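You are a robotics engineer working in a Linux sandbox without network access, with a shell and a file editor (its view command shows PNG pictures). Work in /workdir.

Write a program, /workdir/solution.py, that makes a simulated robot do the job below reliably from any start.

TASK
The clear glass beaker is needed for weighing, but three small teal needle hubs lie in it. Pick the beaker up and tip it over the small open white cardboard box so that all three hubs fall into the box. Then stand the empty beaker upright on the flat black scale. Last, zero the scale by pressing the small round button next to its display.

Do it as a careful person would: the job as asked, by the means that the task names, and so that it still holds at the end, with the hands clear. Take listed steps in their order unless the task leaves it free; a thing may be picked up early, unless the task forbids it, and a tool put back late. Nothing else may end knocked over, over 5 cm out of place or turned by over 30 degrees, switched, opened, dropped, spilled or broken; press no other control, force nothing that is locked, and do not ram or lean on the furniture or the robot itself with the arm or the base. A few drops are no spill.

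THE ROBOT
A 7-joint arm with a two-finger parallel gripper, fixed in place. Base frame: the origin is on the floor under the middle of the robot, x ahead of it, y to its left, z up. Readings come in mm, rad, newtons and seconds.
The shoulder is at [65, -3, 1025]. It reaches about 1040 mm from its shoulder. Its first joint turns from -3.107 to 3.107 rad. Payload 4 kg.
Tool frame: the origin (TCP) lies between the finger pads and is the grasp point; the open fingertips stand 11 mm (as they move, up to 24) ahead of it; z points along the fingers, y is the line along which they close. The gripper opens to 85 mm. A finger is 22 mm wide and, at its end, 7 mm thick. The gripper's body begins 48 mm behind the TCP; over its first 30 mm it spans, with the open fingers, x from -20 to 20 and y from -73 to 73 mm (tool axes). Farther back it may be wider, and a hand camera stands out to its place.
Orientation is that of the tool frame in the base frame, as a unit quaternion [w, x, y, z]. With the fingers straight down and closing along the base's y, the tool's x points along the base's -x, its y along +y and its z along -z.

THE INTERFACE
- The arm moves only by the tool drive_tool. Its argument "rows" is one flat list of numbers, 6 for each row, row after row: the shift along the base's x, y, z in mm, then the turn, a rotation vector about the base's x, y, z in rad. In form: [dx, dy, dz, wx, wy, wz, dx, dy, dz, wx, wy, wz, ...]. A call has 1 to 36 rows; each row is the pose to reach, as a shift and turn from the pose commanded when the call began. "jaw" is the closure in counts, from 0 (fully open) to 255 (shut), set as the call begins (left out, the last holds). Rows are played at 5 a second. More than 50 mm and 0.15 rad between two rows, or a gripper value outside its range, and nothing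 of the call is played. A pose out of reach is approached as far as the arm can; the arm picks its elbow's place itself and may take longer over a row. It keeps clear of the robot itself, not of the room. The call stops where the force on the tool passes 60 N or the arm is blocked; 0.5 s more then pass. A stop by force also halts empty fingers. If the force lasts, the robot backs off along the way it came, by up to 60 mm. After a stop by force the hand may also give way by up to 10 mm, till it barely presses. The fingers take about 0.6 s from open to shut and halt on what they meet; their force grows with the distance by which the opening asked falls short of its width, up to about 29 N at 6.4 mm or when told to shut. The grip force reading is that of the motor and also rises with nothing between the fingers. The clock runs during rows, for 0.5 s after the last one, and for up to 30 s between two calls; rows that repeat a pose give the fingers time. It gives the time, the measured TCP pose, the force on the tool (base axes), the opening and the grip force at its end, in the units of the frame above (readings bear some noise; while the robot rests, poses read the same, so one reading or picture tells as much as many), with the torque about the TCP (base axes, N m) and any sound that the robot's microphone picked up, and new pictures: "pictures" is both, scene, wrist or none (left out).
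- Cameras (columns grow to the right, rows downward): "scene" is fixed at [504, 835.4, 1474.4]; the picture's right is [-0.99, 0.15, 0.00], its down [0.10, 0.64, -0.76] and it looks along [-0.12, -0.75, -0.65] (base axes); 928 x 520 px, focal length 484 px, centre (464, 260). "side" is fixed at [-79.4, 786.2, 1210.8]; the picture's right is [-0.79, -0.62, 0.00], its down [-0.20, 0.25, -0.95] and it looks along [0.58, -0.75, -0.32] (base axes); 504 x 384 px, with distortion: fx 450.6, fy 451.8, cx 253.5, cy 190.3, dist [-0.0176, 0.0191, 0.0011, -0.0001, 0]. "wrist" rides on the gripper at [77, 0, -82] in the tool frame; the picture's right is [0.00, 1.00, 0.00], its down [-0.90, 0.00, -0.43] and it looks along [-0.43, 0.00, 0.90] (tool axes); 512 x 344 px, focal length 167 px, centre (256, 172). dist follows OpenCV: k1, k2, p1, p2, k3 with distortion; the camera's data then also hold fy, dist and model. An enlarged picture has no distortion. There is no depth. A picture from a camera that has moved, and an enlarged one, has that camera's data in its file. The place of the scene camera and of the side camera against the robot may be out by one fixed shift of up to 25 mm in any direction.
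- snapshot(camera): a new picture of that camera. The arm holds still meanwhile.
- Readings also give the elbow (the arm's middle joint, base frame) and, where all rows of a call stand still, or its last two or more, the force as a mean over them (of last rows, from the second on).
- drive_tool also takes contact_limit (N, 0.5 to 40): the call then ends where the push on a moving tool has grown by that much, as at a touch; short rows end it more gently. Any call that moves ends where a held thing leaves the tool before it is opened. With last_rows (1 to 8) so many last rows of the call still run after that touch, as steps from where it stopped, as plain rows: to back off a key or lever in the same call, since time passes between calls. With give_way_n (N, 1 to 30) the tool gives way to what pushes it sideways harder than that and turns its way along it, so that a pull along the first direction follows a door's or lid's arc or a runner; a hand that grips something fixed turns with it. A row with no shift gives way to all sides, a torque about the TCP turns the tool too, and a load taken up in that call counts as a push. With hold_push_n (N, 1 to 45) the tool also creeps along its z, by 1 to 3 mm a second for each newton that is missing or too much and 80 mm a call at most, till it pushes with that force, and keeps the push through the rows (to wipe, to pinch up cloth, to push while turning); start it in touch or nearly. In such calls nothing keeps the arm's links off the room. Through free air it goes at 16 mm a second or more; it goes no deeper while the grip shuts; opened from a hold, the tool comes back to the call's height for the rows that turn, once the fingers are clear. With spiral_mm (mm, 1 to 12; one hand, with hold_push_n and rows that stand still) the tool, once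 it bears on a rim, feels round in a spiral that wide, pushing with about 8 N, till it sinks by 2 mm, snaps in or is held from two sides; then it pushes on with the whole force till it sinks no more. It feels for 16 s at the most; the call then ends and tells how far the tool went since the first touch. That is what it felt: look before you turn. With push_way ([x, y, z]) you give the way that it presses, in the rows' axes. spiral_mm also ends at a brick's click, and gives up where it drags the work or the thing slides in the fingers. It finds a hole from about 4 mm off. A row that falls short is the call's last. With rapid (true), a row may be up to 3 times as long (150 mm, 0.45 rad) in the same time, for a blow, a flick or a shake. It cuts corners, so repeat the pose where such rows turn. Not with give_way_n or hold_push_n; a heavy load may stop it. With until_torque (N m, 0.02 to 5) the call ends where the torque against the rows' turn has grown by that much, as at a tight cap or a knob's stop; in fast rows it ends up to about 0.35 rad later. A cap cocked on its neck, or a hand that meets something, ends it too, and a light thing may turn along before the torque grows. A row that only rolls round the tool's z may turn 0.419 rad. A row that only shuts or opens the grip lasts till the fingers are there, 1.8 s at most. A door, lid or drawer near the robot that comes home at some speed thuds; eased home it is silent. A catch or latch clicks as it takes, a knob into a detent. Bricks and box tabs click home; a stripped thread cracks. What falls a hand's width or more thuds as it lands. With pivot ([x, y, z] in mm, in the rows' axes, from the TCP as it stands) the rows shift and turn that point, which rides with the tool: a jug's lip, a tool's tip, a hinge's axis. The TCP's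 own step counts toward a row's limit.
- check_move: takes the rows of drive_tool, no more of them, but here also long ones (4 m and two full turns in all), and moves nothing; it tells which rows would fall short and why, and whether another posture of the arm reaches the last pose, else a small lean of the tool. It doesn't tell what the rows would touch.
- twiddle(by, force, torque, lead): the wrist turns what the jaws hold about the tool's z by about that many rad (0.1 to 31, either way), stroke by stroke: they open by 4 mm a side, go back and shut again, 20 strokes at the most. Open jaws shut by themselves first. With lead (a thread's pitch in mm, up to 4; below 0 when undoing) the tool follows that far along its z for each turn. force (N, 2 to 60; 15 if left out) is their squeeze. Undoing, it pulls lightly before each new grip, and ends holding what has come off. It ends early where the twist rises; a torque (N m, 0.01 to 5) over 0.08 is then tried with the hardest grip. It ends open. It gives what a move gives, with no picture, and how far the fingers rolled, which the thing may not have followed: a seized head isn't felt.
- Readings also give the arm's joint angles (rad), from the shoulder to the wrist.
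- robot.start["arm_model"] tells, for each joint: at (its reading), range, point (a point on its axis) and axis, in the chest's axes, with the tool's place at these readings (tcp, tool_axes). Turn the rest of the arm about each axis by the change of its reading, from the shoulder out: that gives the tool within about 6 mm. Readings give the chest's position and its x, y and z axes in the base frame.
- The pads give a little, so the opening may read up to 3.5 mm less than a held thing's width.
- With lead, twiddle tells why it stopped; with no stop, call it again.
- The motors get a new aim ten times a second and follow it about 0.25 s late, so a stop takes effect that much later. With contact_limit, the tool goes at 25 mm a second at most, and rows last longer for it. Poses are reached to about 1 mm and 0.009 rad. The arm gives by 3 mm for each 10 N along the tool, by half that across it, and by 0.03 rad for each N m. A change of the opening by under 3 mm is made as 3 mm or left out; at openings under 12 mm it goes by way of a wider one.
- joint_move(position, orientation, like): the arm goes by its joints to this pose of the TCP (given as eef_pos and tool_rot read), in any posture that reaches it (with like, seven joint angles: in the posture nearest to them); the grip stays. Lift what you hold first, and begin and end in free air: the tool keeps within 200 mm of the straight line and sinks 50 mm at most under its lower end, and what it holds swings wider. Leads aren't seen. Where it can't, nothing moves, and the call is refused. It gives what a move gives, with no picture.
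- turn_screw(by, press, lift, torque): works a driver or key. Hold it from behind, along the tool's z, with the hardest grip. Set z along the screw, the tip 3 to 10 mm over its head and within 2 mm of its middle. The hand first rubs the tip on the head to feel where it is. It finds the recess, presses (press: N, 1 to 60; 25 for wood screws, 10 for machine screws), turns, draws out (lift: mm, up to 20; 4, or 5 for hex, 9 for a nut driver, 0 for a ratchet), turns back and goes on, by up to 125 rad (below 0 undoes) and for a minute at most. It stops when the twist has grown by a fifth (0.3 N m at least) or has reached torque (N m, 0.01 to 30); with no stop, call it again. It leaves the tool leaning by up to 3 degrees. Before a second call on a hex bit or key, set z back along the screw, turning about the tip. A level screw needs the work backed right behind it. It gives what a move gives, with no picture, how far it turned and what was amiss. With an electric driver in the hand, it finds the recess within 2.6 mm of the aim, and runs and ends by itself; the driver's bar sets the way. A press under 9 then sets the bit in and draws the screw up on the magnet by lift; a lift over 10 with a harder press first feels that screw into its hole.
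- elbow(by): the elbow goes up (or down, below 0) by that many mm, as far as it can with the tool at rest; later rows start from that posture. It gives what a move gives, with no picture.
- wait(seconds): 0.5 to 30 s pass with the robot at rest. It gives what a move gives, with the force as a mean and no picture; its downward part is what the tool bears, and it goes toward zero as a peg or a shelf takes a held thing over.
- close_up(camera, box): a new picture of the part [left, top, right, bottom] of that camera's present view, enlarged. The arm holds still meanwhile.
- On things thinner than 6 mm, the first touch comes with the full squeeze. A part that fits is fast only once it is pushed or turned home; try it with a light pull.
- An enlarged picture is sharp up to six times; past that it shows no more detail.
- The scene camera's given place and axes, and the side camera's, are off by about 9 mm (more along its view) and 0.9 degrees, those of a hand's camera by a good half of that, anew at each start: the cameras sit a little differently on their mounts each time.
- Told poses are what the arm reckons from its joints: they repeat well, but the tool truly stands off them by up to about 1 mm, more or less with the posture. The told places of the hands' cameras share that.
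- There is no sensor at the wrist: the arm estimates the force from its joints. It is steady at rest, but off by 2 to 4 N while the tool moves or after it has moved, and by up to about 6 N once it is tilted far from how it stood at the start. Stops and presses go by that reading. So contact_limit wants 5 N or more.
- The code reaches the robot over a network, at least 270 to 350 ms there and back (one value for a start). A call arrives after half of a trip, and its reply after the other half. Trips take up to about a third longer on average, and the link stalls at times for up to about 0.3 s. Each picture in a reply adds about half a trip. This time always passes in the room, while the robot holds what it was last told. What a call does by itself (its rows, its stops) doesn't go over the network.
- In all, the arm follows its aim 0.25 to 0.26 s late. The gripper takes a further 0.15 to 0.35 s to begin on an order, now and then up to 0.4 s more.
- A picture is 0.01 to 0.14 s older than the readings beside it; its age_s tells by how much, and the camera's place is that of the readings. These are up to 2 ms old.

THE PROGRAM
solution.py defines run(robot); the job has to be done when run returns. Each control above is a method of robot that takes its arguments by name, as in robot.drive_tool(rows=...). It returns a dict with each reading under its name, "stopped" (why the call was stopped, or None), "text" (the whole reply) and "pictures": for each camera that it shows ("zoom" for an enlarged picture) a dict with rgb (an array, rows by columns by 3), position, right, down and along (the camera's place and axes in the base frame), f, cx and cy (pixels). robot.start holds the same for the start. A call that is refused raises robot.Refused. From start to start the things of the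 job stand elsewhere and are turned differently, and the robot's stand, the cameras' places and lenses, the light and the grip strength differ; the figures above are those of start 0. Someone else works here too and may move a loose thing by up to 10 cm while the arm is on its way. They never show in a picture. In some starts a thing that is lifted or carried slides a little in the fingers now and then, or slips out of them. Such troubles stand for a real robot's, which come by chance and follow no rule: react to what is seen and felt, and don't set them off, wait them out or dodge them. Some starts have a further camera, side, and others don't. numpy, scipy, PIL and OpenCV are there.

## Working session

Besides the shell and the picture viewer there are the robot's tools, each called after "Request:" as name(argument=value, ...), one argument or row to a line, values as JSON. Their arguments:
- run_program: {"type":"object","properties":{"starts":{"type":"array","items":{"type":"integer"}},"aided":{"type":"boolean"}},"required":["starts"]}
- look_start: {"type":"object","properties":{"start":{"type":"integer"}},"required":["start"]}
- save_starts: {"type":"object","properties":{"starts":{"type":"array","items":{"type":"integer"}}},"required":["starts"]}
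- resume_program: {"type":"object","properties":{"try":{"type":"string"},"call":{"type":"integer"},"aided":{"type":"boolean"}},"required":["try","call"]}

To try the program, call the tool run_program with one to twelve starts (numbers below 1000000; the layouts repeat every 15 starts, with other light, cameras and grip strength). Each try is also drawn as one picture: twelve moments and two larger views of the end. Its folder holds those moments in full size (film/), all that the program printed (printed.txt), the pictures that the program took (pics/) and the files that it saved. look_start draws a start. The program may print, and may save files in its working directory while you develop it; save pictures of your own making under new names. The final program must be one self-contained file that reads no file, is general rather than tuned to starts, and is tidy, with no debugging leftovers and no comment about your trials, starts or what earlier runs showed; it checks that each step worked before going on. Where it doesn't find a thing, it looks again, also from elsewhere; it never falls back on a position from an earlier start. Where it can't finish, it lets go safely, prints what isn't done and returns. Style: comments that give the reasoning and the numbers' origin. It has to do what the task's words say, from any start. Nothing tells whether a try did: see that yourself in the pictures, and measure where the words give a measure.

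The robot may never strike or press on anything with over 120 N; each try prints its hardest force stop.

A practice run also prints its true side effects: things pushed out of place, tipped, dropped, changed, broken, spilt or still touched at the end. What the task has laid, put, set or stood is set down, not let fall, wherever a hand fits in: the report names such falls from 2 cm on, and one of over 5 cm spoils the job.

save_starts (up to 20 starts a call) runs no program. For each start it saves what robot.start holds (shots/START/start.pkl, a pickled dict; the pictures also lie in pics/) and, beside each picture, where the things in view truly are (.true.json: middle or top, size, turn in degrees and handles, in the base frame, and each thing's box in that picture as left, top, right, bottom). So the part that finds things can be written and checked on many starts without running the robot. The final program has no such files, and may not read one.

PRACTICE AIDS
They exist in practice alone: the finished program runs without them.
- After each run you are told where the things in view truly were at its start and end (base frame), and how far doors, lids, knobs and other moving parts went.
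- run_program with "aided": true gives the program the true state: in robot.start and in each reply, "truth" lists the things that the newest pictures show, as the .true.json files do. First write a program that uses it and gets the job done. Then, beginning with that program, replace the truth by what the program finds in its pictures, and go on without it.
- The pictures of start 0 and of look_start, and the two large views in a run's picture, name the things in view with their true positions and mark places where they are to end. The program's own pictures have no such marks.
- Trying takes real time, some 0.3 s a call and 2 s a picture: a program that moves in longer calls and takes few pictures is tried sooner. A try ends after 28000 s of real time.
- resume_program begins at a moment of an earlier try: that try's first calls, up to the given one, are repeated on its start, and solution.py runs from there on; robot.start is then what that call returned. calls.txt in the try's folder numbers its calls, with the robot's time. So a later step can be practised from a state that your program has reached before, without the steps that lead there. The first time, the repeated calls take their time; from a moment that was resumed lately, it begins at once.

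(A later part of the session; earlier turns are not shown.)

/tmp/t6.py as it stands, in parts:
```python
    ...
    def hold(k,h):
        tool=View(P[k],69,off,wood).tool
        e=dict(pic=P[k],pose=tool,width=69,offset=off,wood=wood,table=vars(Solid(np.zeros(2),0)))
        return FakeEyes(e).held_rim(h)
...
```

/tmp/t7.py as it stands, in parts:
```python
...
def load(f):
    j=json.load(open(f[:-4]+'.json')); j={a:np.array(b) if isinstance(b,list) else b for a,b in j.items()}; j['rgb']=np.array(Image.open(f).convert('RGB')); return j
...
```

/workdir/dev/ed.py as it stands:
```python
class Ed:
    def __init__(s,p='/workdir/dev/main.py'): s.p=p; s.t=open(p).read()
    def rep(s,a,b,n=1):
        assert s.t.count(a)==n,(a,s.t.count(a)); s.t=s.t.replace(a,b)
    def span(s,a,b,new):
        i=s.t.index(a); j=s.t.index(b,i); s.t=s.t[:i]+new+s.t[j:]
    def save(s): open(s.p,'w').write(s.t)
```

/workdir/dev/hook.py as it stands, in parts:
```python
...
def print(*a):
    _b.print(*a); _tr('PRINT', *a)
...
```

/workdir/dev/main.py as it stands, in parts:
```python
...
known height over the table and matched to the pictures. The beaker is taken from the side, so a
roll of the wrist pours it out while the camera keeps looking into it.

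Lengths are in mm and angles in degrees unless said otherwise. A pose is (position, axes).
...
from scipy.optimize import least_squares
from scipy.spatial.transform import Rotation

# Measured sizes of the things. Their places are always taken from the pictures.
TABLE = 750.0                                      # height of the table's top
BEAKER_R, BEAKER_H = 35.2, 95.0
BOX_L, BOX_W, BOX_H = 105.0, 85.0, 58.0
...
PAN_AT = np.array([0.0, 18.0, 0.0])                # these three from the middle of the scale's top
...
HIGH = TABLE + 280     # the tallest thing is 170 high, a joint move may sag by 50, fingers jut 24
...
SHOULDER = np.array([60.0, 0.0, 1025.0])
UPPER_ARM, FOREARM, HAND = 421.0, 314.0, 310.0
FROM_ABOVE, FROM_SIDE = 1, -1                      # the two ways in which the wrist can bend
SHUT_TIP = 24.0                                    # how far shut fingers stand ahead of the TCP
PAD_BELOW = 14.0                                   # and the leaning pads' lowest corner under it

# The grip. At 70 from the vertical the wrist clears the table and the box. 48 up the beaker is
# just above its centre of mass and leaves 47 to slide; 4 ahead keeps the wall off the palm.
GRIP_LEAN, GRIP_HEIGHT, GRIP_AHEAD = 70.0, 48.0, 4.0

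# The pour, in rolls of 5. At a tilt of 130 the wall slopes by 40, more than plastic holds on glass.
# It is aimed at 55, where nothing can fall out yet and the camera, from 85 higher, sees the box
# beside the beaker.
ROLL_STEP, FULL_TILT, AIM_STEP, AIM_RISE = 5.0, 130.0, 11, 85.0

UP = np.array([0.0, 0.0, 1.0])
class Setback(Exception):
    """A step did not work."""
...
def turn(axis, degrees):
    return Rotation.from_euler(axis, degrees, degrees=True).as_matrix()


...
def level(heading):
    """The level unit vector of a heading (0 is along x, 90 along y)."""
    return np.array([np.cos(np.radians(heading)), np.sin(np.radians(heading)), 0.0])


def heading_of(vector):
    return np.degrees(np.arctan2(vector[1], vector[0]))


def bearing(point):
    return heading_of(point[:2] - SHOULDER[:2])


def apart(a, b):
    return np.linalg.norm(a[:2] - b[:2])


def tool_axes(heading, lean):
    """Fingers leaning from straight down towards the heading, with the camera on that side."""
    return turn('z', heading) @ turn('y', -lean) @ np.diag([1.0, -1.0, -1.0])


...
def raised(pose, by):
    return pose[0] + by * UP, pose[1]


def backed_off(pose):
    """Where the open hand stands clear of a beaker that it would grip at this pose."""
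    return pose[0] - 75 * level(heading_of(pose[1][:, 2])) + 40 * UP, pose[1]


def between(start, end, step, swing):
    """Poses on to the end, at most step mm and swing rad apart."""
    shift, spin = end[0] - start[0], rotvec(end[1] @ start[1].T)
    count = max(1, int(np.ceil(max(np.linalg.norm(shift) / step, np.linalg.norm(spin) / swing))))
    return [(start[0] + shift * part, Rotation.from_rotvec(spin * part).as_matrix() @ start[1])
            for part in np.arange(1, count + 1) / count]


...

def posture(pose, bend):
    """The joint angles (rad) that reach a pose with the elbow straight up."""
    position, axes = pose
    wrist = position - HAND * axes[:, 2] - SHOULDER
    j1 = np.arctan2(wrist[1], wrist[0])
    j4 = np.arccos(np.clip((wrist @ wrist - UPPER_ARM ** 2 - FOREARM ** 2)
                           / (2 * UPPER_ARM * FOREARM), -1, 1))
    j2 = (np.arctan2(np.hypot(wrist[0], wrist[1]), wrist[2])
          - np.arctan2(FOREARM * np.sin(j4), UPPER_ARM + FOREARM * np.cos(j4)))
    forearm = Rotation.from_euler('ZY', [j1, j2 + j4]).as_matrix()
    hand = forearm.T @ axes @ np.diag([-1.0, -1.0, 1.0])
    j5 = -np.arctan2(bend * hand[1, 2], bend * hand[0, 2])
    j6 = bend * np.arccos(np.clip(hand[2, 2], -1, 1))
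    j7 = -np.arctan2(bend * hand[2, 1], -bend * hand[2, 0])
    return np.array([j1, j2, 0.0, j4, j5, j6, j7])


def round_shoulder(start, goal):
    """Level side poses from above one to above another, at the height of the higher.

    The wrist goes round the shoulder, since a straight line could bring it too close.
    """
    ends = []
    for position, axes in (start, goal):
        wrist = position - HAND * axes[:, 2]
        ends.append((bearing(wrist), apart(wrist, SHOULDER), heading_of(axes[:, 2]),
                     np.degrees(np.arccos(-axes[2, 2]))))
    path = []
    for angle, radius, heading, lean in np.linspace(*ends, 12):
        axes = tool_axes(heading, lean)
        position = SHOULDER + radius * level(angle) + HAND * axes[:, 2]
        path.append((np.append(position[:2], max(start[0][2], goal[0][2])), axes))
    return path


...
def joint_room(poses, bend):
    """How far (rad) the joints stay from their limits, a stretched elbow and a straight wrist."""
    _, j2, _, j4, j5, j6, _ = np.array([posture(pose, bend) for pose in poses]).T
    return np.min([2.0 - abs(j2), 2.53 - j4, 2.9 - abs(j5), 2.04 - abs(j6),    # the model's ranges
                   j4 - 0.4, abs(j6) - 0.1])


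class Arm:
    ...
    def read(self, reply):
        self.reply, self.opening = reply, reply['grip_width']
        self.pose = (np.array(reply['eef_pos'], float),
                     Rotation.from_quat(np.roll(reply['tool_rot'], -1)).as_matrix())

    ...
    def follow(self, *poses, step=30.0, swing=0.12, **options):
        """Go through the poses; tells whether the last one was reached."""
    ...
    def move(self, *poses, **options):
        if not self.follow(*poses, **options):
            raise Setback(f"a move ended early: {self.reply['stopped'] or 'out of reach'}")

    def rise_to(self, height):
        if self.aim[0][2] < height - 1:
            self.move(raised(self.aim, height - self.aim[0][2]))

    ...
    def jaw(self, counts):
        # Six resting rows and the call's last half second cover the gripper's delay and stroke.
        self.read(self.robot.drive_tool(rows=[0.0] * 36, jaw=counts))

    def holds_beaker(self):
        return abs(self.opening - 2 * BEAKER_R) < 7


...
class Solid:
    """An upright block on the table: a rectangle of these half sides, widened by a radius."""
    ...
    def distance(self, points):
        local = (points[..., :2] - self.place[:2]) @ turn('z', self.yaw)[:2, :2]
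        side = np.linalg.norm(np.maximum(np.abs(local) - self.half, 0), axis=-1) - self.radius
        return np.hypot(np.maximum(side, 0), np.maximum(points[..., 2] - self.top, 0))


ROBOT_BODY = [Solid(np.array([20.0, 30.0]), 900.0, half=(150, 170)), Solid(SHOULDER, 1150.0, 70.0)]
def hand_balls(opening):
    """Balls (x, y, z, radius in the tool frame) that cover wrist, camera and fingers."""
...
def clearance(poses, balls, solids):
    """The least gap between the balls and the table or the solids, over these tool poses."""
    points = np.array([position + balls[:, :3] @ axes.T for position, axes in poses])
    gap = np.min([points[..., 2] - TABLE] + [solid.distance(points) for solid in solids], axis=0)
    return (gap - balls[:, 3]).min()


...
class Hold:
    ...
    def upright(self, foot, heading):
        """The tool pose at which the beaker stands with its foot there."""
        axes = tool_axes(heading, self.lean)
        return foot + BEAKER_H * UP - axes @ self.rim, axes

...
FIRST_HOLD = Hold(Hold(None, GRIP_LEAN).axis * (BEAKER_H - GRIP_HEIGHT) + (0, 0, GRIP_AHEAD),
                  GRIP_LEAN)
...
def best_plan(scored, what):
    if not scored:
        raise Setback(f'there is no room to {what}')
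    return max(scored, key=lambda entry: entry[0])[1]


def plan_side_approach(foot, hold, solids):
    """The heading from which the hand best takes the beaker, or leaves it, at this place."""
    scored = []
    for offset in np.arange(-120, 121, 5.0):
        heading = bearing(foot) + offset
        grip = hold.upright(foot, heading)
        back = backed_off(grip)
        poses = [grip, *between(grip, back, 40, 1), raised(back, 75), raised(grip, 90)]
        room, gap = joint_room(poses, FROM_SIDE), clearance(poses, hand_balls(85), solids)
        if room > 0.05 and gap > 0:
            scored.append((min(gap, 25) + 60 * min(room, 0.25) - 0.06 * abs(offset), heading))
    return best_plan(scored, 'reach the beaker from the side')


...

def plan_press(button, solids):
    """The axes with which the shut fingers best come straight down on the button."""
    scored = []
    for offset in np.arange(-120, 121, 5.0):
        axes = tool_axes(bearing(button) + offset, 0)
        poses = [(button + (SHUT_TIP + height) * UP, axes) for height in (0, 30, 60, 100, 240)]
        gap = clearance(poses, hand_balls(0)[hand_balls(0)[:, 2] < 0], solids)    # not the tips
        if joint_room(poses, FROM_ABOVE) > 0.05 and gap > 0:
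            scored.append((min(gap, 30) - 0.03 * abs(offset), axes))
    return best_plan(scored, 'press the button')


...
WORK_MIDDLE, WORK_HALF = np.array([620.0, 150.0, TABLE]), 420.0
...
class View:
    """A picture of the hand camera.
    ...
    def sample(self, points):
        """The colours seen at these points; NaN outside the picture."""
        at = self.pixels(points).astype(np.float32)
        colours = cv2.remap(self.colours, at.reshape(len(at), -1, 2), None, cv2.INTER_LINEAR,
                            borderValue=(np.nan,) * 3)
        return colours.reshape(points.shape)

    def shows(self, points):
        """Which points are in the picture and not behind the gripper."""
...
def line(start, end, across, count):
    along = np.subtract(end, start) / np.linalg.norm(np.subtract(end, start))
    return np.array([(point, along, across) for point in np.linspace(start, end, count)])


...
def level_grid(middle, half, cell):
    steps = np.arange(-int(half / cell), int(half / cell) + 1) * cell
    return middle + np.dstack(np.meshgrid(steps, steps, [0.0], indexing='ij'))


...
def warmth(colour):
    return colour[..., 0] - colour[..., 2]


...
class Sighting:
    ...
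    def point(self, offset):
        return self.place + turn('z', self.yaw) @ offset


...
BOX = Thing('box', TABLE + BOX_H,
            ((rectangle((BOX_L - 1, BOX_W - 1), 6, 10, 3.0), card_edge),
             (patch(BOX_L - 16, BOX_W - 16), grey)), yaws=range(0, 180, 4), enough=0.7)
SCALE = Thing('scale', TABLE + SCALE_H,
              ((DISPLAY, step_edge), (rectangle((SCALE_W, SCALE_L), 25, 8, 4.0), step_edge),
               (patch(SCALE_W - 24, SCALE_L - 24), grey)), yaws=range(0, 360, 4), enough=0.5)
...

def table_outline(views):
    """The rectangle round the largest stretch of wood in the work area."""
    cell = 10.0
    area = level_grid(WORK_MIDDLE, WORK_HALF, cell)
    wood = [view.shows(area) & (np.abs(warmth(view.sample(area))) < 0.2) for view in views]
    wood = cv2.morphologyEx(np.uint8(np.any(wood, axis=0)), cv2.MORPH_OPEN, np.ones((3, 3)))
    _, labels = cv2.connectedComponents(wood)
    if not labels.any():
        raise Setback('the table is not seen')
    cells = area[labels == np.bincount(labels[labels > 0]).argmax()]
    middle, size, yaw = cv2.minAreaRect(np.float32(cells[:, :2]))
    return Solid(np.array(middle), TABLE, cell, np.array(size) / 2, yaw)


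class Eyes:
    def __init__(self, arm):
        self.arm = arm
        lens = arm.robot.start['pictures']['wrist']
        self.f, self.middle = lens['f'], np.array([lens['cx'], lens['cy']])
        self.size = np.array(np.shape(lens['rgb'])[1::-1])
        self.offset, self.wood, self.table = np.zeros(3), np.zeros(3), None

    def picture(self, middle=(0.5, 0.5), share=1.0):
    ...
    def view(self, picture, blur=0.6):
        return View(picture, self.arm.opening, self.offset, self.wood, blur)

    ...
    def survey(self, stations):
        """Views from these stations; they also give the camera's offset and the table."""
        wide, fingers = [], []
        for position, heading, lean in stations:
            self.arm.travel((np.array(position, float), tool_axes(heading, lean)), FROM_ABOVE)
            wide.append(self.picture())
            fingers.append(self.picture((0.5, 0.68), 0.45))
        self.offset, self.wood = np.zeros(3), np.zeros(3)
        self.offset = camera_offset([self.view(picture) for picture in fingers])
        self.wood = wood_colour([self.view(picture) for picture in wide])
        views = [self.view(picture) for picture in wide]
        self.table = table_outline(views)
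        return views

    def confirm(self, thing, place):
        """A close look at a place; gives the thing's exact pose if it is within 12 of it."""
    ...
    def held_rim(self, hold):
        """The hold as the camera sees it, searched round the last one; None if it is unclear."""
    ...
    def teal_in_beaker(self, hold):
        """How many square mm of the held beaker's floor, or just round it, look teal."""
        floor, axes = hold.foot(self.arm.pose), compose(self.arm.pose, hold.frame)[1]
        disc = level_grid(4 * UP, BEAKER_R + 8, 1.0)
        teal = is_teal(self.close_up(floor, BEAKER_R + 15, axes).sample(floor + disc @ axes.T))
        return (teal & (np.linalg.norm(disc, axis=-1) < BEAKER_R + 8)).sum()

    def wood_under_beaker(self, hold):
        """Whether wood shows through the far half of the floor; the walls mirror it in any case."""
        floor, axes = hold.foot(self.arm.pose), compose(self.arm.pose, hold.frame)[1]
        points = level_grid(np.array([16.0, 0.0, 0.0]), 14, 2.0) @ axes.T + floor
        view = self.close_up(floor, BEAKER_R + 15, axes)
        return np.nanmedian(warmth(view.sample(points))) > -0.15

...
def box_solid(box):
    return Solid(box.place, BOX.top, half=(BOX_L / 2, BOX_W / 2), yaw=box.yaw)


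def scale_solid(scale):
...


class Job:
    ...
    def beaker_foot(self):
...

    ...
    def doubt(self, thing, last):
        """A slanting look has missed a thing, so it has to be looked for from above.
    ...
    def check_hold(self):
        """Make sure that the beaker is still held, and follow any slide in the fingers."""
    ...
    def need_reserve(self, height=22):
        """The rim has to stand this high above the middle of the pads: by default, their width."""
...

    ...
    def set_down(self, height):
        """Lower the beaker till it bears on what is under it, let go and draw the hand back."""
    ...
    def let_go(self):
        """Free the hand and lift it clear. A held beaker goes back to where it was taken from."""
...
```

View /tmp/a.png

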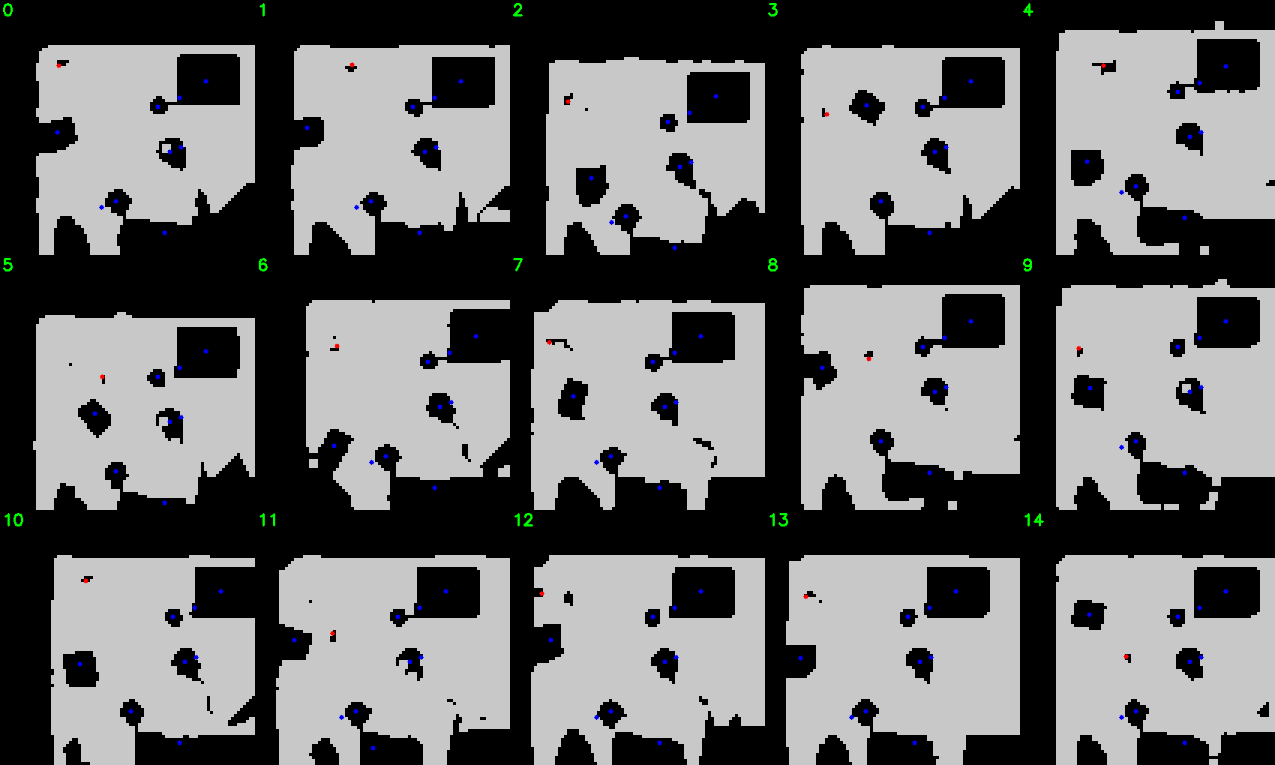

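```bash
cd /workdir && cat > /tmp/p1.py <<'E'
import sys; sys.path.insert(0,'/workdir/dev')
import pickle,cv2,numpy as np,time
from main import *
LAY=pickle.load(open('/workdir/dev/layouts.pkl','rb'))
l=LAY[int(sys.argv[1])]; T=l['T']
P=lambda k:np.array(T[k]['centre'],float)
tall=[Solid(P('sharps bin'),TABLE+170,75),Solid(P('alcohol bottle'),TABLE+120,31),Solid(P('alcohol bottle'),TABLE+151,17)]
box=Solid(P('needle box'),BOX.top,half=(BOX_L/2,BOX_W/2),yaw=T['needle box']['yaw'])
scale=Solid(P('kitchen scale'),SCALE.top,half=(85,110))
sol=tall+[box,scale]+ROBOT_BODY
balls=FIRST_HOLD.balls()
print(P('kitchen scale pan'), plan_side_approach(P('kitchen scale pan')*(1,1,0)+768*UP,FIRST_HOLD,sol), plan_side_approach(P('lab beaker')*(1,1,0)+750*UP,FIRST_HOLD,sol))
hs=np.arange(-120,121,10)
for x in (400,440,480):
  print('x',x,'   '+''.join('|' if h%60==0 else ' ' for h in hs))
  for y in range(-50,460,50):
    s=''
    for h in hs:
        p=FIRST_HOLD.upright(np.array([x,y,TABLE+35.]),h)
        s+='j' if joint_room([p],FROM_SIDE)<0.05 else 'c' if clearance([p],balls,sol)<15 else '.'
    print(f'{y:5d}    {s}')
E
python3 /tmp/p1.py 0; python3 /tmp/p1.py 4
```

```text
Traceback (most recent call last):
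  File "/tmp/p1.py", line 12, in <module>
    print(P('kitchen scale pan'), plan_side_approach(P('kitchen scale pan')*(1,1,0)+768*UP,FIRST_HOLD,sol), plan_side_approach(P('lab beaker')*(1,1,0)+750*UP,FIRST_HOLD,sol))
          ~^^^^^^^^^^^^^^^^^^^^^
  File "/tmp/p1.py", line 6, in <lambda>
    P=lambda k:np.array(T[k]['centre'],float)
                        ~~~~^^^^^^^^^^
KeyError: 'centre'
Traceback (most recent call last):
  File "/tmp/p1.py", line 12, in <module>
    print(P('kitchen scale pan'), plan_side_approach(P('kitchen scale pan')*(1,1,0)+768*UP,FIRST_HOLD,sol), plan_side_approach(P('lab beaker')*(1,1,0)+750*UP,FIRST_HOLD,sol))
          ~^^^^^^^^^^^^^^^^^^^^^
  File "/tmp/p1.py", line 6, in <lambda>
    P=lambda k:np.array(T[k]['centre'],float)
                        ~~~~^^^^^^^^^^
KeyError: 'centre'
```

```bash
cd /workdir && sed -i "s/P('kitchen scale pan')/(P('kitchen scale')+PAN_AT)/g" /tmp/p1.py && python3 /tmp/p1.py 0 > /tmp/o0; python3 /tmp/p1.py 4 > /tmp/o4; python3 /tmp/p1.py 12 > /tmp/o12; paste /tmp/o0 /tmp/o4 /tmp/o12
```

```text
[465. 428. 759.] 16.581594474822765 -72.5802094114318	[415. 428. 759.] 15.326355406139555 -59.513078752186885	[465. 378. 759.] 8.025065989118026 -72.13549187810035
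x 400    |     |     |     |     |	x 400    |     |     |     |     |	x 400    |     |     |     |     |
  -50    cc.....jjjjjjjjj.........	  -50    ccc....jjjjjjjjj.........	  -50    cc.....jjjjjjjjj.........
    0    cc.....cjjjjjjjjj........	    0    ccc....cjjjjjjjjj........	    0    cc.....cjjjjjjjjj........
   50    cc......cjjjjjjjjj.......	   50    ccc.....cjjjjjjjjj.......	   50    c.......cjjjjjjjjj.......
  100    c........cjjjjjjjj.......	  100    ccc......cjjjjjjjj.......	  100    .........cjjjjjjjj.......
  150    j.........cjjjjjjjj......	  150    jcccc.....cjjjjjjjj......	  150    j.........cjjjjjjjj......
  200    jj.........cjjjjjjj......	  200    jjccc......cjjjjjjj......	  200    jj.........cjjjjjjj......
  250    jjj.........cjjjjjjj.....	  250    jjjc........cjjjjjjj.cccc	  250    jjj.........cjjjjjjj....c
  300    jjjj.........cjjjjjj....c	  300    jjjj.........cjjjjjjccccc	  300    jjjj.........cjjjjjj.....
  350    jjjjj.........cjjjj......	  350    jjjjj.........cjjjj.ccccc	  350    jjjjj.........cjjjj.....c
  400    jjjjjj.........cjjj.....c	  400    jjjjjj.........cjjj...ccc	  400    jjjjjj.........cjjj....cc
  450    jjjjjjj..........c.....cc	  450    jjjjjjj..........c....ccc	  450    jjjjjjj..........c.....cc
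x 440    |     |     |     |     |	x 440    |     |     |     |     |	x 440    |     |     |     |     |
  -50    ccc.....jjjjjjjj.........	  -50    cccc....jjjjjjjj.........	  -50    ccc.....jjjjjjjj.........
    0    ccc.....jjjjjjjjj........	    0    cccc....jjjjjjjjj........	    0    cc......jjjjjjjjj........
   50    cc.......jjjjjjjj........	   50    cccc.....jjjjjjjj........	   50    cc.......jjjjjjjj........
  100    cc.......cjjjjjjjj.......	  100    ccccc....cjjjjjjjj.......	  100    cccc.....cjjjjjjjj.......
  150    jjcc......cjjjjjjj.......	  150    jjcccccc..cjjjjjjj.......	  150    jjcc......cjjjjjjj.......
  200    jjjc.......cjjjjjjj......	  200    jjjcccccccccjjjjjjjcccccc	  200    jjj........cjjjjjjj...ccc
  250    jjjj........cjjjjjj...ccc	  250    jjjjcccccccccjjjjjjcccccc	  250    jjjj........cjjjjjj..cccc
  300    jjjjj........cjjjjj..cccc	  300    jjjjjcccccccccjjjjjcccccc	  300    jjjjj........cjjjjj..cccc
  350    jjjjjj........cjjj...cccc	  350    jjjjjj........cjjjccccccc	  350    jjjjjj........cjjj.....cc
  400    jjjjjj..........c......cc	  400    jjjjjj..........c...ccccc	  400    jjjjjj..........c......cc
  450    jjjjjjj................cc	  450    jjjjjjj..............cccc	  450    jjjjjjj...............ccc
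x 480    |     |     |     |     |	x 480    |     |     |     |     |	x 480    |     |     |     |     |
  -50    ccc.....jjjjjjj..........	  -50    cccc....jjjjjjj..........	  -50    cccc....jjjjjjj..........
    0    cccc.....jjjjjjj.........	    0    ccccc....jjjjjjj.........	    0    cccc.....jjjjjjj.........
   50    cccc.....cjjjjjjj........	   50    ccccc....cjjjjjjj........	   50    cccc.....cjjjjjjj........
  100    jccc......cjjjjjj........	  100    jccccccc..cjjjjjj........	  100    jcccccc...cjjjjjj........
  150    jjccccc....jjjjjjj.......	  150    jjcccccccccjjjjjjj.......	  150    jjcccccccccjjjjjjj...cccc
  200    jjjcccccccc.jjjjjj...cccc	  200    jjjcccccccccjjjjjjccccccc	  200    jjjcccccccccjjjjjjccccccc
  250    jjjjcccccccccjjjjjccccccc	  250    jjjjcccccccccjjjjjccccccc	  250    jjjj.........jjjjjccccccc
  300    jjjjj.........jjjjccccccc	  300    jjjjjcccccccccjjjjccccccc	  300    jjjjj.........jjjjccccccc
  350    jjjjjj.........c..ccccccc	  350    jjjjjj........ccccccccccc	  350    jjjjjj.........c.....cccc
  400    jjjjjj...............cccc	  400    jjjjjj...........cccccccc	  400    jjjjjj...............cccc
  450    jjjjjjjj.............cccc	  450    jjjjjjjj............ccccc	  450    jjjjjjjj.............cccc
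```

```bash
cd /workdir && cat > /tmp/e1.py <<'E'
import sys; sys.path.insert(0,'/workdir/dev')
import shutil; shutil.copy('/workdir/dev/main_v6.py','/workdir/dev/main.py')
from ed import Ed
e=Ed()
e.rep('''roll of the wrist pours it out while the camera keeps looking into it.
''','''roll of the wrist pours it out while the camera keeps looking into it. Being glass, it is carried
low and away from the table's edge, and gripped anew when it is seen to have slid.
''')
e.rep('''from scipy.spatial.transform import Rotation
''','''from scipy.sparse.csgraph import dijkstra
from scipy.spatial import KDTree
from scipy.spatial.transform import Rotation
''')
e.rep('''FROM_ABOVE, FROM_SIDE = 1, -1                      # the two ways in which the wrist can bend
SHUT_TIP = 24.0                                    # how far shut fingers stand ahead of the TCP
PAD_BELOW = 14.0                                   # and the leaning pads' lowest corner under it
''','''FROM_ABOVE, FROM_SIDE = 1, -1                      # the two ways in which the wrist can bend
SHUT_TIP = 24.0                                    # how far shut fingers stand ahead of the TCP
PAD_BELOW = 14.0                                   # and the leaning pads' lowest corner under it
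''')
e.rep('''GRIP_LEAN, GRIP_HEIGHT, GRIP_AHEAD = 70.0, 48.0, 4.0
''','''GRIP_LEAN, GRIP_HEIGHT, GRIP_AHEAD = 70.0, 48.0, 4.0

# The foot's height on the way: it clears the scale, and a beaker that slips meets the table while
# it is still between the fingers.
CARRY_HEIGHT = 35.0
''')
e.rep('''# It is aimed at 55, where nothing can fall out yet and the camera, from 85 higher, sees the box
# beside the beaker.
ROLL_STEP, FULL_TILT, AIM_STEP, AIM_RISE = 5.0, 130.0, 11, 85.0
''','''# It halts at 55, where nothing can fall out yet and the camera sees the box beside the beaker.
ROLL_STEP, FULL_TILT, HALT_STEP = 5.0, 130.0, 11
''')
e.span('def posture(pose, bend):','def round_shoulder','''def posture(pose, bend):
    """The joint angles (rad) that reach a pose, or many positions, with the elbow straight up."""
    position, axes = pose
    x, y, z = (position - HAND * axes[:, 2] - SHOULDER).T        # the wrist, from the shoulder
    j1 = np.arctan2(y, x)
    j4 = np.arccos(np.clip((x ** 2 + y ** 2 + z ** 2 - UPPER_ARM ** 2 - FOREARM ** 2)
                           / (2 * UPPER_ARM * FOREARM), -1, 1))
    j2 = (np.arctan2(np.hypot(x, y), z)
          - np.arctan2(FOREARM * np.sin(j4), UPPER_ARM + FOREARM * np.cos(j4)))
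    forearm = Rotation.from_euler('ZY', np.transpose([j1, j2 + j4]))
    hand = forearm.inv().as_matrix() @ axes @ np.diag([-1.0, -1.0, 1.0])
    j5 = -np.arctan2(bend * hand[..., 1, 2], bend * hand[..., 0, 2])
    j6 = bend * np.arccos(np.clip(hand[..., 2, 2], -1, 1))
    j7 = -np.arctan2(bend * hand[..., 2, 1], -bend * hand[..., 2, 0])
    return np.array([j1, j2, 0 * j1, j4, j5, j6, j7])


''')
e.rep('''    _, j2, _, j4, j5, j6, _ = np.array([posture(pose, bend) for pose in poses]).T
    return np.min([2.0 - abs(j2), 2.53 - j4, 2.9 - abs(j5), 2.04 - abs(j6),    # the model's ranges
                   j4 - 0.4, abs(j6) - 0.1])
''','''    _, j2, _, j4, j5, j6, _ = np.stack([posture(pose, bend) for pose in poses], axis=1)
    return np.min([2.0 - abs(j2), 2.53 - j4, 2.9 - abs(j5), 2.04 - abs(j6),    # the model's ranges
                   j4 - 0.4, abs(j6) - 0.1], axis=(0, 1))
''')
e.rep('''    points = np.array([position + balls[:, :3] @ axes.T for position, axes in poses])
''','''    points = np.array([position[..., None, :] + balls[:, :3] @ axes.T for position, axes in poses])
''')
e.rep("    return (gap - balls[:, 3]).min()\n","    return (gap - balls[:, 3]).min(axis=(0, -1))\n")
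e.span('def plan_side_approach','def plan_press','''def side_room(foot, heading, hold, solids):
    """The joints' room and the gap with which the open hand takes or leaves a standing beaker."""
    grip = hold.upright(foot, heading)
    back = backed_off(grip)
    poses = [grip, *between(grip, back, 40, 1), raised(back, 75), raised(grip, 90)]
    return joint_room(poses, FROM_SIDE), clearance(poses, hand_balls(85), solids)


def plan_side_approach(foot, hold, solids):
    """The heading from which the hand best takes the beaker, or leaves it, at this place."""
    scored = []
    for offset in np.arange(-120, 121, 5.0):
        heading = bearing(foot) + offset
        room, gap = side_room(foot, heading, hold, solids)
        if room > 0.05 and gap > 0:
            scored.append((min(gap, 25) + 60 * min(room, 0.25) - 0.06 * abs(offset), heading))
    return best_plan(scored, 'reach the beaker from the side')


def pour_path(hold, box, heading, way):
    """Tool poses that roll the beaker from beside the box over it, as low as there is room."""
    balls, path = hold.balls(), []
    for roll in np.arange(0, 180, ROLL_STEP):
        # A beaker that has tilted in the fingers starts upright; the hand then eases to its
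        # usual lean, for which the wrist has room.
        lean = np.interp(roll, (0, 60), (hold.lean, GRIP_LEAN))
        axes = tool_axes(heading, lean) @ turn('z', way * roll)
        axis = axes @ hold.axis
        tilt = np.arccos(np.clip(axis[2], -1, 1))
        flow = level(heading_of(axis if roll else way * axes[:, 1]))
        lip = axes @ hold.rim + BEAKER_R * (flow * np.cos(tilt) - UP * np.sin(tilt))
        # The lip starts 30 outside the box's corners. The hubs leave with some speed, so it ends
        # 12 short of the box's middle.
        short = np.interp(roll, (0, 60), (98, 12))
        height = max(box.top, TABLE + CARRY_HEIGHT + BEAKER_H * np.cos(tilt))
        pose = np.append(box.place[:2], height) - short * flow - lip, axes
        while clearance([pose], balls, [box]) < 10:
            pose = raised(pose, 2)
        path.append(pose)
        if np.degrees(tilt) >= FULL_TILT:
            break
    return path


def plan_pour(hold, box, solids, foot_now, pan, bare):
    """The heading and the way of the roll for the pour."""
    scored = []
    for heading in bearing(box.place) + np.arange(-75, 91, 15.0):
        for way in (-1, 1):
            path = pour_path(hold, box, heading, way)
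            # The last joint ends at 3.05 rad; the elbow, leaning aside, adds about 0.25.
            roll = way * ROLL_STEP * (len(path) - 1)
            last_joint = posture(path[0], FROM_SIDE)[6] - np.radians(roll)
            room = min(joint_room(path, FROM_SIDE), 3.3 - abs(last_joint))
            gap = clearance(path, hold.balls(), solids)
            if room > 0.05 and gap > 8:
                # It is best begun over bare table, and on the way from here to the pan.
                foot = hold.foot(path[0])
                way_round = apart(foot_now, foot) + apart(foot, pan)
                score = min(gap, 30) + 60 * min(room, 0.4) + 0.3 * min(bare(foot), 60)
                scored.append((score - 0.03 * way_round, (heading, way)))
    return best_plan(scored, 'pour')


def plan_carry(hold, start, goal, solids, table):
    """The stances (the foot's x, y, z and the hand's heading) that lead from one to another.

    It is the cheapest way through a grid of them. A step costs tenfold with a gap of 15, fivefold
    with the foot at the table's edge, and a thousandfold where the joints run out of room.
    """
    balls, inner = hold.balls(), replace(table, half=table.half - 80)
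    feet = level_grid(WORK_MIDDLE + CARRY_HEIGHT * UP, WORK_HALF, 25).reshape(-1, 3)
    stances, tolls = [start, goal], [1, 1]
    for heading in np.arange(-180, 181, 10):
        poses = [hold.upright(feet, heading)]
        stances.append(np.column_stack([feet, np.full(len(feet), heading)]))
        tolls.append(1 + (np.maximum(30 - clearance(poses, balls, solids), 0) / 5) ** 2
                     + (inner.distance(feet * (1, 1, 0)) / 18) ** 2
                     + 1000 * (joint_room(poses, FROM_SIDE) < 0.1))
    stances = np.vstack(stances)
    grid = KDTree(stances[:, [0, 1, 3]] / (25, 25, 10))
    steps = grid.sparse_distance_matrix(grid, 1.8, output_type='coo_matrix')    # diagonals too
    _, onward = dijkstra(steps.multiply(np.hstack(tolls)), indices=1, return_predecessors=True)
    if onward[0] < 0:
        raise Setback('there is no room to carry the beaker')
    route = [0]
    while route[-1] != 1:
        route.append(onward[route[-1]])
    route = stances[route]
    route[1:-1] = (route[:-2] + route[1:-1] + route[2:]) / 3                    # round the corners
    # Where there is no way round a thing, the beaker goes over it, rising a step early.
    for k, stance in enumerate(route):
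        while clearance([hold.upright(stance[:3], stance[3])], balls, solids) < 8:
            stance[2] += 10
            route[max(k - 1, 0):k + 2, 2] = route[max(k - 1, 0):k + 2, 2].clip(min=stance[2])
    return list(route)


''')
e.span('def table_outline(views):','class Eyes','''def map_table(views):
    """The rectangle round the largest stretch of wood, and the points that are not bare wood."""
    cell = 10.0
    area = level_grid(WORK_MIDDLE, WORK_HALF, cell)
    wood = [view.shows(area) & (np.abs(warmth(view.sample(area))) < 0.2) for view in views]
    wood = cv2.morphologyEx(np.uint8(np.any(wood, axis=0)), cv2.MORPH_OPEN, np.ones((3, 3)))
    _, labels = cv2.connectedComponents(wood)
    if not labels.any():
        raise Setback('the table is not seen')
    wood = labels == np.bincount(labels[labels > 0]).argmax()
    middle, size, yaw = cv2.minAreaRect(np.float32(area[wood, :2]))
    # Specks under 50 across are stains, or the hubs in the beaker.
    bare = cv2.morphologyEx(np.uint8(wood), cv2.MORPH_CLOSE, np.ones((5, 5)))
    return Solid(np.array(middle), TABLE, cell, np.array(size) / 2, yaw), area[bare == 0]


''')
e.rep("        self.offset, self.wood, self.table = np.zeros(3), np.zeros(3), None\n","        self.offset, self.wood = np.zeros(3), np.zeros(3)\n        self.table = self.covered = None\n")
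e.rep('''        self.table = table_outline(views)
        return views
''','''        self.table, self.covered = map_table(views)
        return views

    def bare(self, point):
        """How far the table is bare round a point."""
        return np.linalg.norm(self.covered[:, :2] - point[:2], axis=1).min()
''')
e.save()
E
python3 /tmp/e1.py && cat > /tmp/p2.py <<'E'
import sys; sys.path.insert(0,'/workdir/dev')
import pickle,cv2,numpy as np,time
from main import *
np.set_printoptions(suppress=True,precision=0,linewidth=200)
LAY=pickle.load(open('/workdir/dev/layouts.pkl','rb'))
ims=[]
def px(p): u=(np.array(p[:2])-(180,-290))*0.42; return int(u[1]),int(u[0])
for n,l in LAY.items():
    T=l['T']; P=lambda k:np.array(T[k]['centre'],float)
    views=[View(p,85,l['offset'],l['wood']) for p in l['wide']]
    table,cov=map_table(views); bare=lambda p:np.linalg.norm(cov[:,:2]-p[:2],axis=1).min()
    tall=[Solid(P('sharps bin'),TABLE+170,75),Solid(P('alcohol bottle'),TABLE+120,31),Solid(P('alcohol bottle'),TABLE+151,17)]+ROBOT_BODY
    box=Solid(P('needle box'),BOX.top,half=(BOX_L/2,BOX_W/2),yaw=T['needle box']['yaw'])
    scale=Solid(P('kitchen scale'),SCALE.top,half=(85,110)); H=FIRST_HOLD
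    foot=np.append(P('lab beaker')[:2],TABLE); pan=P('kitchen scale')+PAN_AT+9*UP
    h0=plan_side_approach(foot,H,tall+[box,scale]); h2=plan_side_approach(pan,H,tall+[box,scale])
    t=time.time(); plan=plan_pour(H,box,tall+[scale],foot,pan,bare); t1=time.time()-t
    path=pour_path(H,box,*plan); s1=np.append(H.foot(path[0]),plan[0])
    t=time.time(); r1=plan_carry(H,np.append(foot+20*UP,h0),s1,tall+[box],table); t2=time.time()-t
    r2=plan_carry(H,s1,np.append(pan+17*UP,h2),tall+[box],table)
    im=np.full((340,370,3),230,np.uint8)
    for c in cov: cv2.circle(im,px(c),2,(150,150,150),-1)
    o=''
    for r,col in ((r1,(0,0,255)),(r2,(255,0,0))):
        poses=[H.upright(s[:3],s[3]) for s in r]
        fine=[q for a,b in zip(poses,poses[1:]) for q in between(a,b,8,0.03)]
        o+=f' | n {len(r)} zmax {max(s[2] for s in r)-TABLE:.0f} gap {clearance(fine,H.balls(),tall+[box]):.0f} room {joint_room(fine,FROM_SIDE):.2f}'
        for k,s in enumerate(r):
            cv2.circle(im,px(s),2,col,-1)
            if k%3==0 or k==len(r)-1: cv2.line(im,px(s),px(s[:3]-290*level(s[3])),col,1)
    cv2.circle(im,px(s1),15,(0,150,0),1); cv2.circle(im,px(foot),15,(0,0,0),1)
    cv2.putText(im,str(n),(3,20),0,0.7,(0,150,0),2); ims.append(im)
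    print(n,f'h {h0:.0f} {plan[0]:.0f}/{plan[1]} {h2:.0f} bare {bare(s1):.0f} pourgap {clearance(path,H.balls(),tall+[scale]):.0f} room {joint_room(path,FROM_SIDE):.2f}',o,f't {t1:.1f} {t2:.1f}')
cv2.imwrite('/tmp/a.png',np.vstack([np.hstack(ims[k:k+5]) for k in (0,5,10)]))
E
python3 /tmp/p2.py
```

```text
0 h -73 52/1 17 bare 79 pourgap 34 room 0.44  | n 14 zmax 35 gap 21 room 0.09 | n 20 zmax 35 gap 25 room 0.10 t 0.6 2.3
1 h -52 50/1 17 bare 83 pourgap 34 room 0.41  | n 15 zmax 35 gap 21 room 0.09 | n 20 zmax 35 gap 26 room 0.10 t 0.4 1.4
2 h -55 45/1 18 bare 82 pourgap 34 room 0.68  | n 11 zmax 35 gap 20 room 0.12 | n 18 zmax 35 gap 26 room 0.09 t 0.4 1.5
3 h 47 82/1 17 bare 65 pourgap 34 room 0.47  | n 11 zmax 35 gap 22 room 0.25 | n 16 zmax 35 gap 28 room 0.10 t 0.4 1.4
4 h -60 41/1 15 bare 80 pourgap 34 room 0.50  | n 13 zmax 35 gap 21 room 0.10 | n 24 zmax 35 gap 23 room 0.10 t 0.4 1.3
5 h -28 64/1 18 bare 105 pourgap 34 room 0.68  | n 10 zmax 35 gap 21 room 0.15 | n 14 zmax 35 gap 32 room 0.09 t 0.4 1.3
6 h -50 29/1 25 bare 82 pourgap 34 room 0.71  | n 12 zmax 35 gap 22 room 0.28 | n 23 zmax 35 gap 26 room 0.21 t 0.4 1.3
7 h -69 54/1 8 bare 84 pourgap 34 room 0.51  | n 16 zmax 35 gap 21 room 0.10 | n 19 zmax 35 gap 21 room 0.14 t 0.4 1.3
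8 h -32 66/1 15 bare 85 pourgap 34 room 0.54  | n 13 zmax 35 gap 20 room 0.09 | n 23 zmax 35 gap 24 room 0.11 t 0.4 1.3
9 h -55 71/1 15 bare 97 pourgap 34 room 0.61  | n 17 zmax 35 gap 22 room 0.13 | n 22 zmax 35 gap 24 room 0.11 t 0.3 1.3
10 h -58 59/1 25 bare 81 pourgap 34 room 0.63  | n 13 zmax 35 gap 21 room 0.08 | n 18 zmax 35 gap 28 room 0.11 t 0.3 1.3
11 h -37 46/1 8 bare 91 pourgap 34 room 0.45  | n 10 zmax 35 gap 21 room 0.10 | n 22 zmax 35 gap 21 room 0.14 t 0.4 1.3
12 h -72 46/1 8 bare 80 pourgap 34 room 0.45  | n 15 zmax 35 gap 21 room 0.10 | n 22 zmax 35 gap 21 room 0.14 t 0.3 1.3
13 h -68 46/1 8 bare 74 pourgap 34 room 0.63  | n 12 zmax 35 gap 21 room 0.09 | n 22 zmax 35 gap 21 room 0.14 t 0.3 1.3
14 h -18 70/1 17 bare 78 pourgap 34 room 0.46  | n 15 zmax 35 gap 21 room 0.13 | n 20 zmax 35 gap 30 room 0.10 t 0.4 1.3
```

View /tmp/a.png

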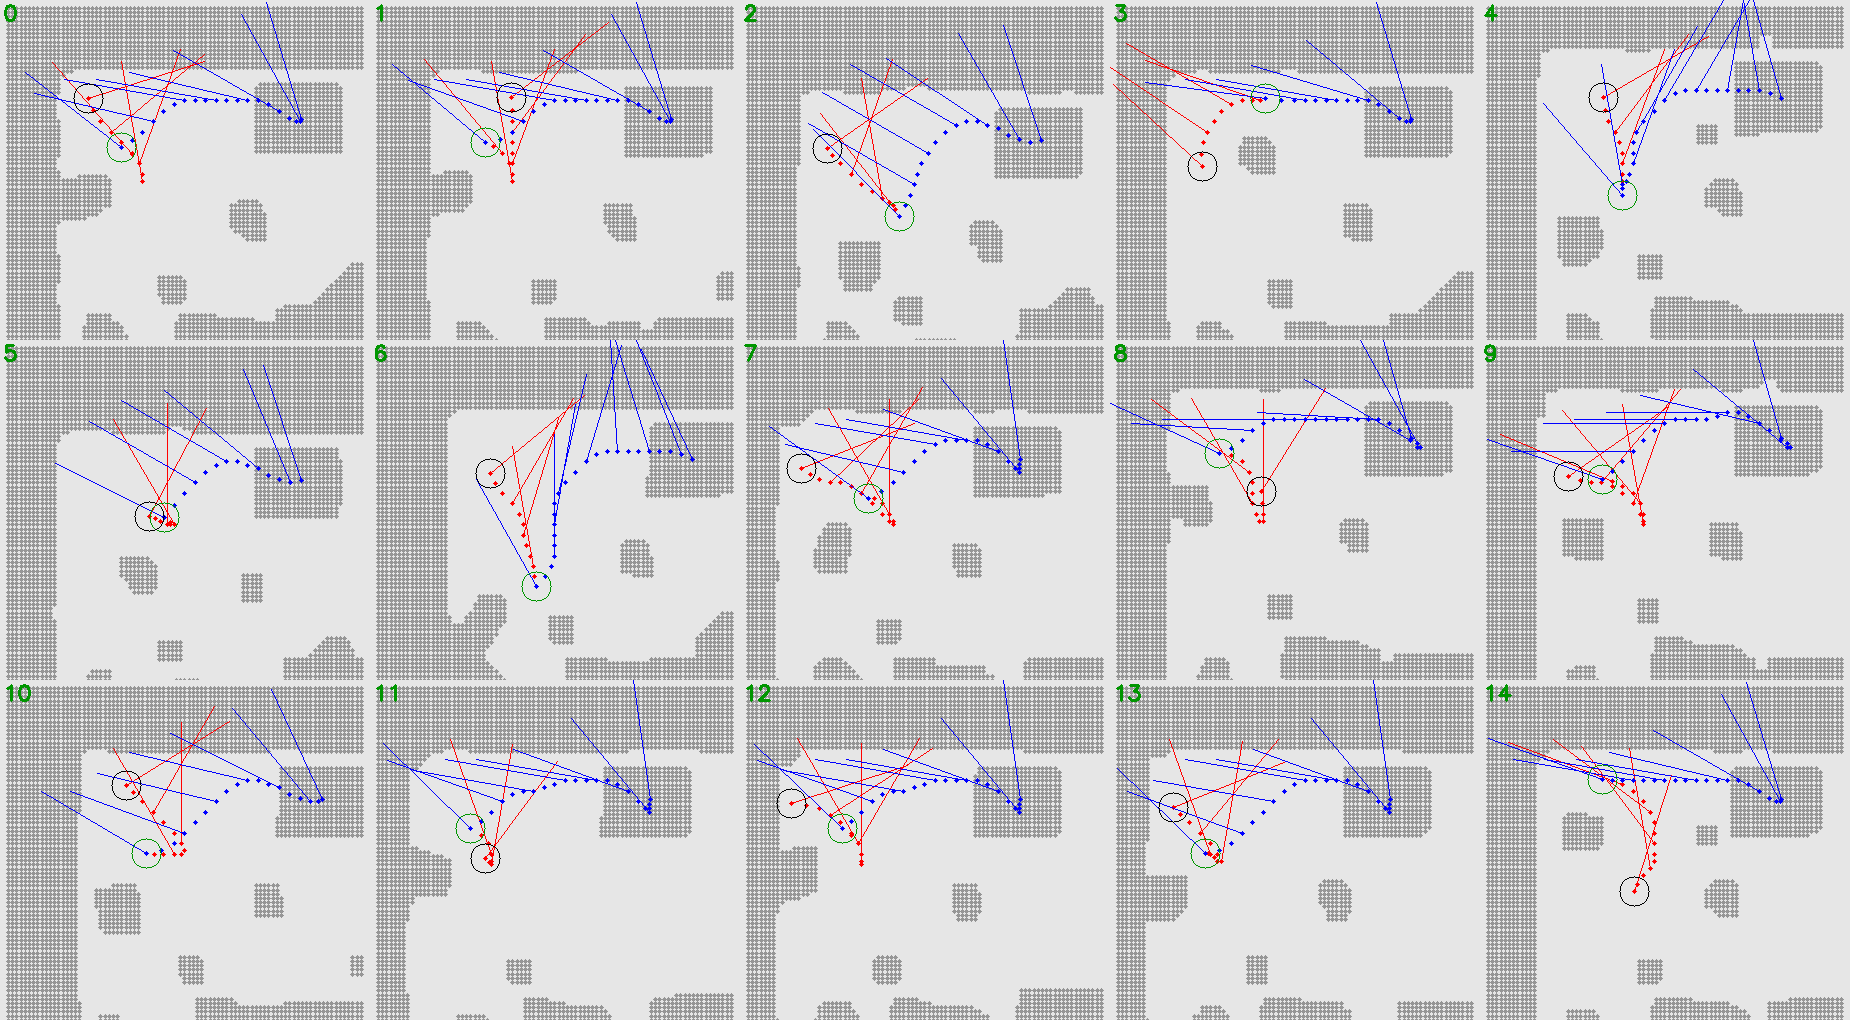

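```bash
cd /workdir && cat > /tmp/e2.py <<'E'
import sys; sys.path.insert(0,'/workdir/dev')
from ed import Ed
e=Ed()
e.rep('''        self.first_seen = None                       # the hold as it looked right after gripping
''','''        self.first_seen = None                       # the hold as it looked right after gripping
        self.trail = []                              # its stances since it could last be stood down
        self.pour = None                             # the pour's plan, while it is tipped
''')
e.span('    def solids(self, with_box=True):','    def beaker_foot','''    def solids(self, with_box=True, with_scale=True):
        solids = sum(self.tall.values(), ROBOT_BODY)
        return solids + [box_solid(self.box)] * with_box + [scale_solid(self.scale)] * with_scale

''')
e.rep('''        self.first_seen = self.eyes.held_rim(FIRST_HOLD) or FIRST_HOLD
        self.arm.move(raised(self.arm.aim, 20), step=8)
        self.check_hold()
        # While the table is this near, a new grip is cheap: a slide of 10 is reason enough.
        self.need_reserve(BEAKER_H - GRIP_HEIGHT - 10)
''','''        self.first_seen = self.eyes.held_rim(FIRST_HOLD) or FIRST_HOLD
        self.trail = [np.append(self.beaker_foot() + CARRY_HEIGHT * UP, self.arm.heading)]
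        self.go_through(self.trail)
        self.check_hold()
''')
e.span('    def need_reserve(self','    def set_down','''    def need_reserve(self):
        """The rim has to stand so high that a slip would still end between the fingers."""
        if self.hold.reserve < CARRY_HEIGHT or abs(self.hold.lean - GRIP_LEAN) > 8:
            raise Setback('the beaker has slid too far in the fingers')

    def go_through(self, stances):
        self.arm.move(*(self.hold.upright(stance[:3], stance[3]) for stance in stances), step=20)

    def carry_to(self, foot, heading):
        """Carry the upright beaker there in legs, with a look at its hold after each."""
        self.need_reserve()
        route = plan_carry(self.hold, self.trail[-1], np.append(foot, heading),
                           self.solids(with_scale=False), self.eyes.table)
        scale, first = scale_solid(self.scale), 0
        for last, stance in enumerate(route):
            # A leg has five steps, but one at the scale's edge, which a slid beaker would push.
            ground = np.append(stance[:2], TABLE)
            at_scale = 0 < scale.distance(ground) < BEAKER_R + 35
            if last - first == 5 or at_scale or stance is route[-1]:
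                self.need_reserve()
                self.go_through(route[first:last + 1])
                self.trail, first = self.trail + route[first + 1:last + 1], last
                room, gap = side_room(ground, stance[3], self.hold, self.solids())
                if self.eyes.bare(ground) > BEAKER_R + 15 and room > 0.05 and gap > 10:
                    self.trail = [stance]
                    self.beaker = replace(self.beaker, place=ground + BEAKER_H * UP)
                self.check_hold()

    def right_beaker(self):
        """Roll the beaker upright the way it came, if it is tipped."""
        if self.pour:
            path, self.pour = pour_path(self.hold, box_solid(self.box), *self.pour), None
            self.arm.move(*path[HALT_STEP::-1])

''')
e.span('    def let_go(self):','    def empty_beaker','''    def let_go(self):
        """Free the hand and lift it clear. A held beaker goes back to the last spot with room."""
        if self.hold and self.arm.holds_beaker():
            try:
                self.right_beaker()
                self.go_through(self.trail[::-1])
            except Setback as why:
                print(f'The beaker could not be brought back: {why}.')
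        if self.hold and self.arm.holds_beaker():
            self.set_down(self.beaker_foot()[2])
        else:
            self.hold = self.pour = None
            self.arm.jaw(0)
            if (self.beaker and self.arm.bend == FROM_SIDE
                    and apart(self.arm.aim[0], self.beaker.place) < 25):
                self.arm.follow(backed_off(self.arm.aim), step=15)
        self.arm.rise_to(HIGH)

    # The steps of the task

    def tip_over_box(self):
        box = box_solid(self.box)
        self.need_reserve()
        heading, way = plan_pour(self.hold, box, self.solids(with_box=False), self.trail[-1],
                                 self.scale.point(PAN_AT), self.eyes.bare)
        self.carry_to(self.hold.foot(pour_path(self.hold, box, heading, way)[0]), heading)
        self.need_reserve()
        self.arm.move(*pour_path(self.hold, box, heading, way)[:HALT_STEP + 1])
        self.pour = heading, way
        self.check_hold()
        self.need_reserve()
        # From this close only a part of the box shows: enough to see that it is still there.
        if not self.eyes.confirm(replace(BOX, enough=0.5), self.box.place):
            self.doubt(BOX, self.box)
        before = self.eyes.teal_in_beaker(self.hold)
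        # Slowly (12 a second), so that the hubs drop from the lip and are not flung.
        path = pour_path(self.hold, box, heading, way)[HALT_STEP:]
        self.arm.move(*path, swing=0.05)
        self.arm.read(self.arm.robot.wait(seconds=1.0))
        self.arm.move(*path[::-1])
        self.check_hold()
        tipped = self.eyes.teal_in_beaker(self.hold)
        self.right_beaker()
        self.check_hold()
        # A hub shows both tipped and upright, unlike something teal behind the glass. One that is
        # left would be a third of the teal seen before.
        left = min(tipped, self.eyes.teal_in_beaker(self.hold))
        self.emptied = left < max(0.12 * before, 15)

''')
e.span('''
        def hover():''','''        self.set_down(pan[2])''','''        above = np.append(pan[:2], TABLE + CARRY_HEIGHT)
        self.carry_to(above, heading)
        if self.eyes.wood_under_beaker(self.hold):
            self.doubt(SCALE, self.scale)
        self.arm.move(self.hold.upright(above, heading))
''')
e.rep("for attempt in range(8):","for attempt in range(10):")
e.save()
E
python3 /tmp/e2.py; awk 'length>100{print FILENAME": "FNR": "length}' dev/main.py; grep -n "AIM_\|carry_path\|carry_above\|at_beakers_place\|bring_back\|table_outline\|PAD_BELOW" dev/main.py; cat dev/main.py dev/hook.py > solution.py; python3 -m py_compile solution.py; wc -l dev/main.py
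```

```text
35:PAD_BELOW = 14.0                                   # and the leaning pads' lowest corner under it
743:    down = last.reserve + PAD_BELOW + 3
1238 dev/main.py
```

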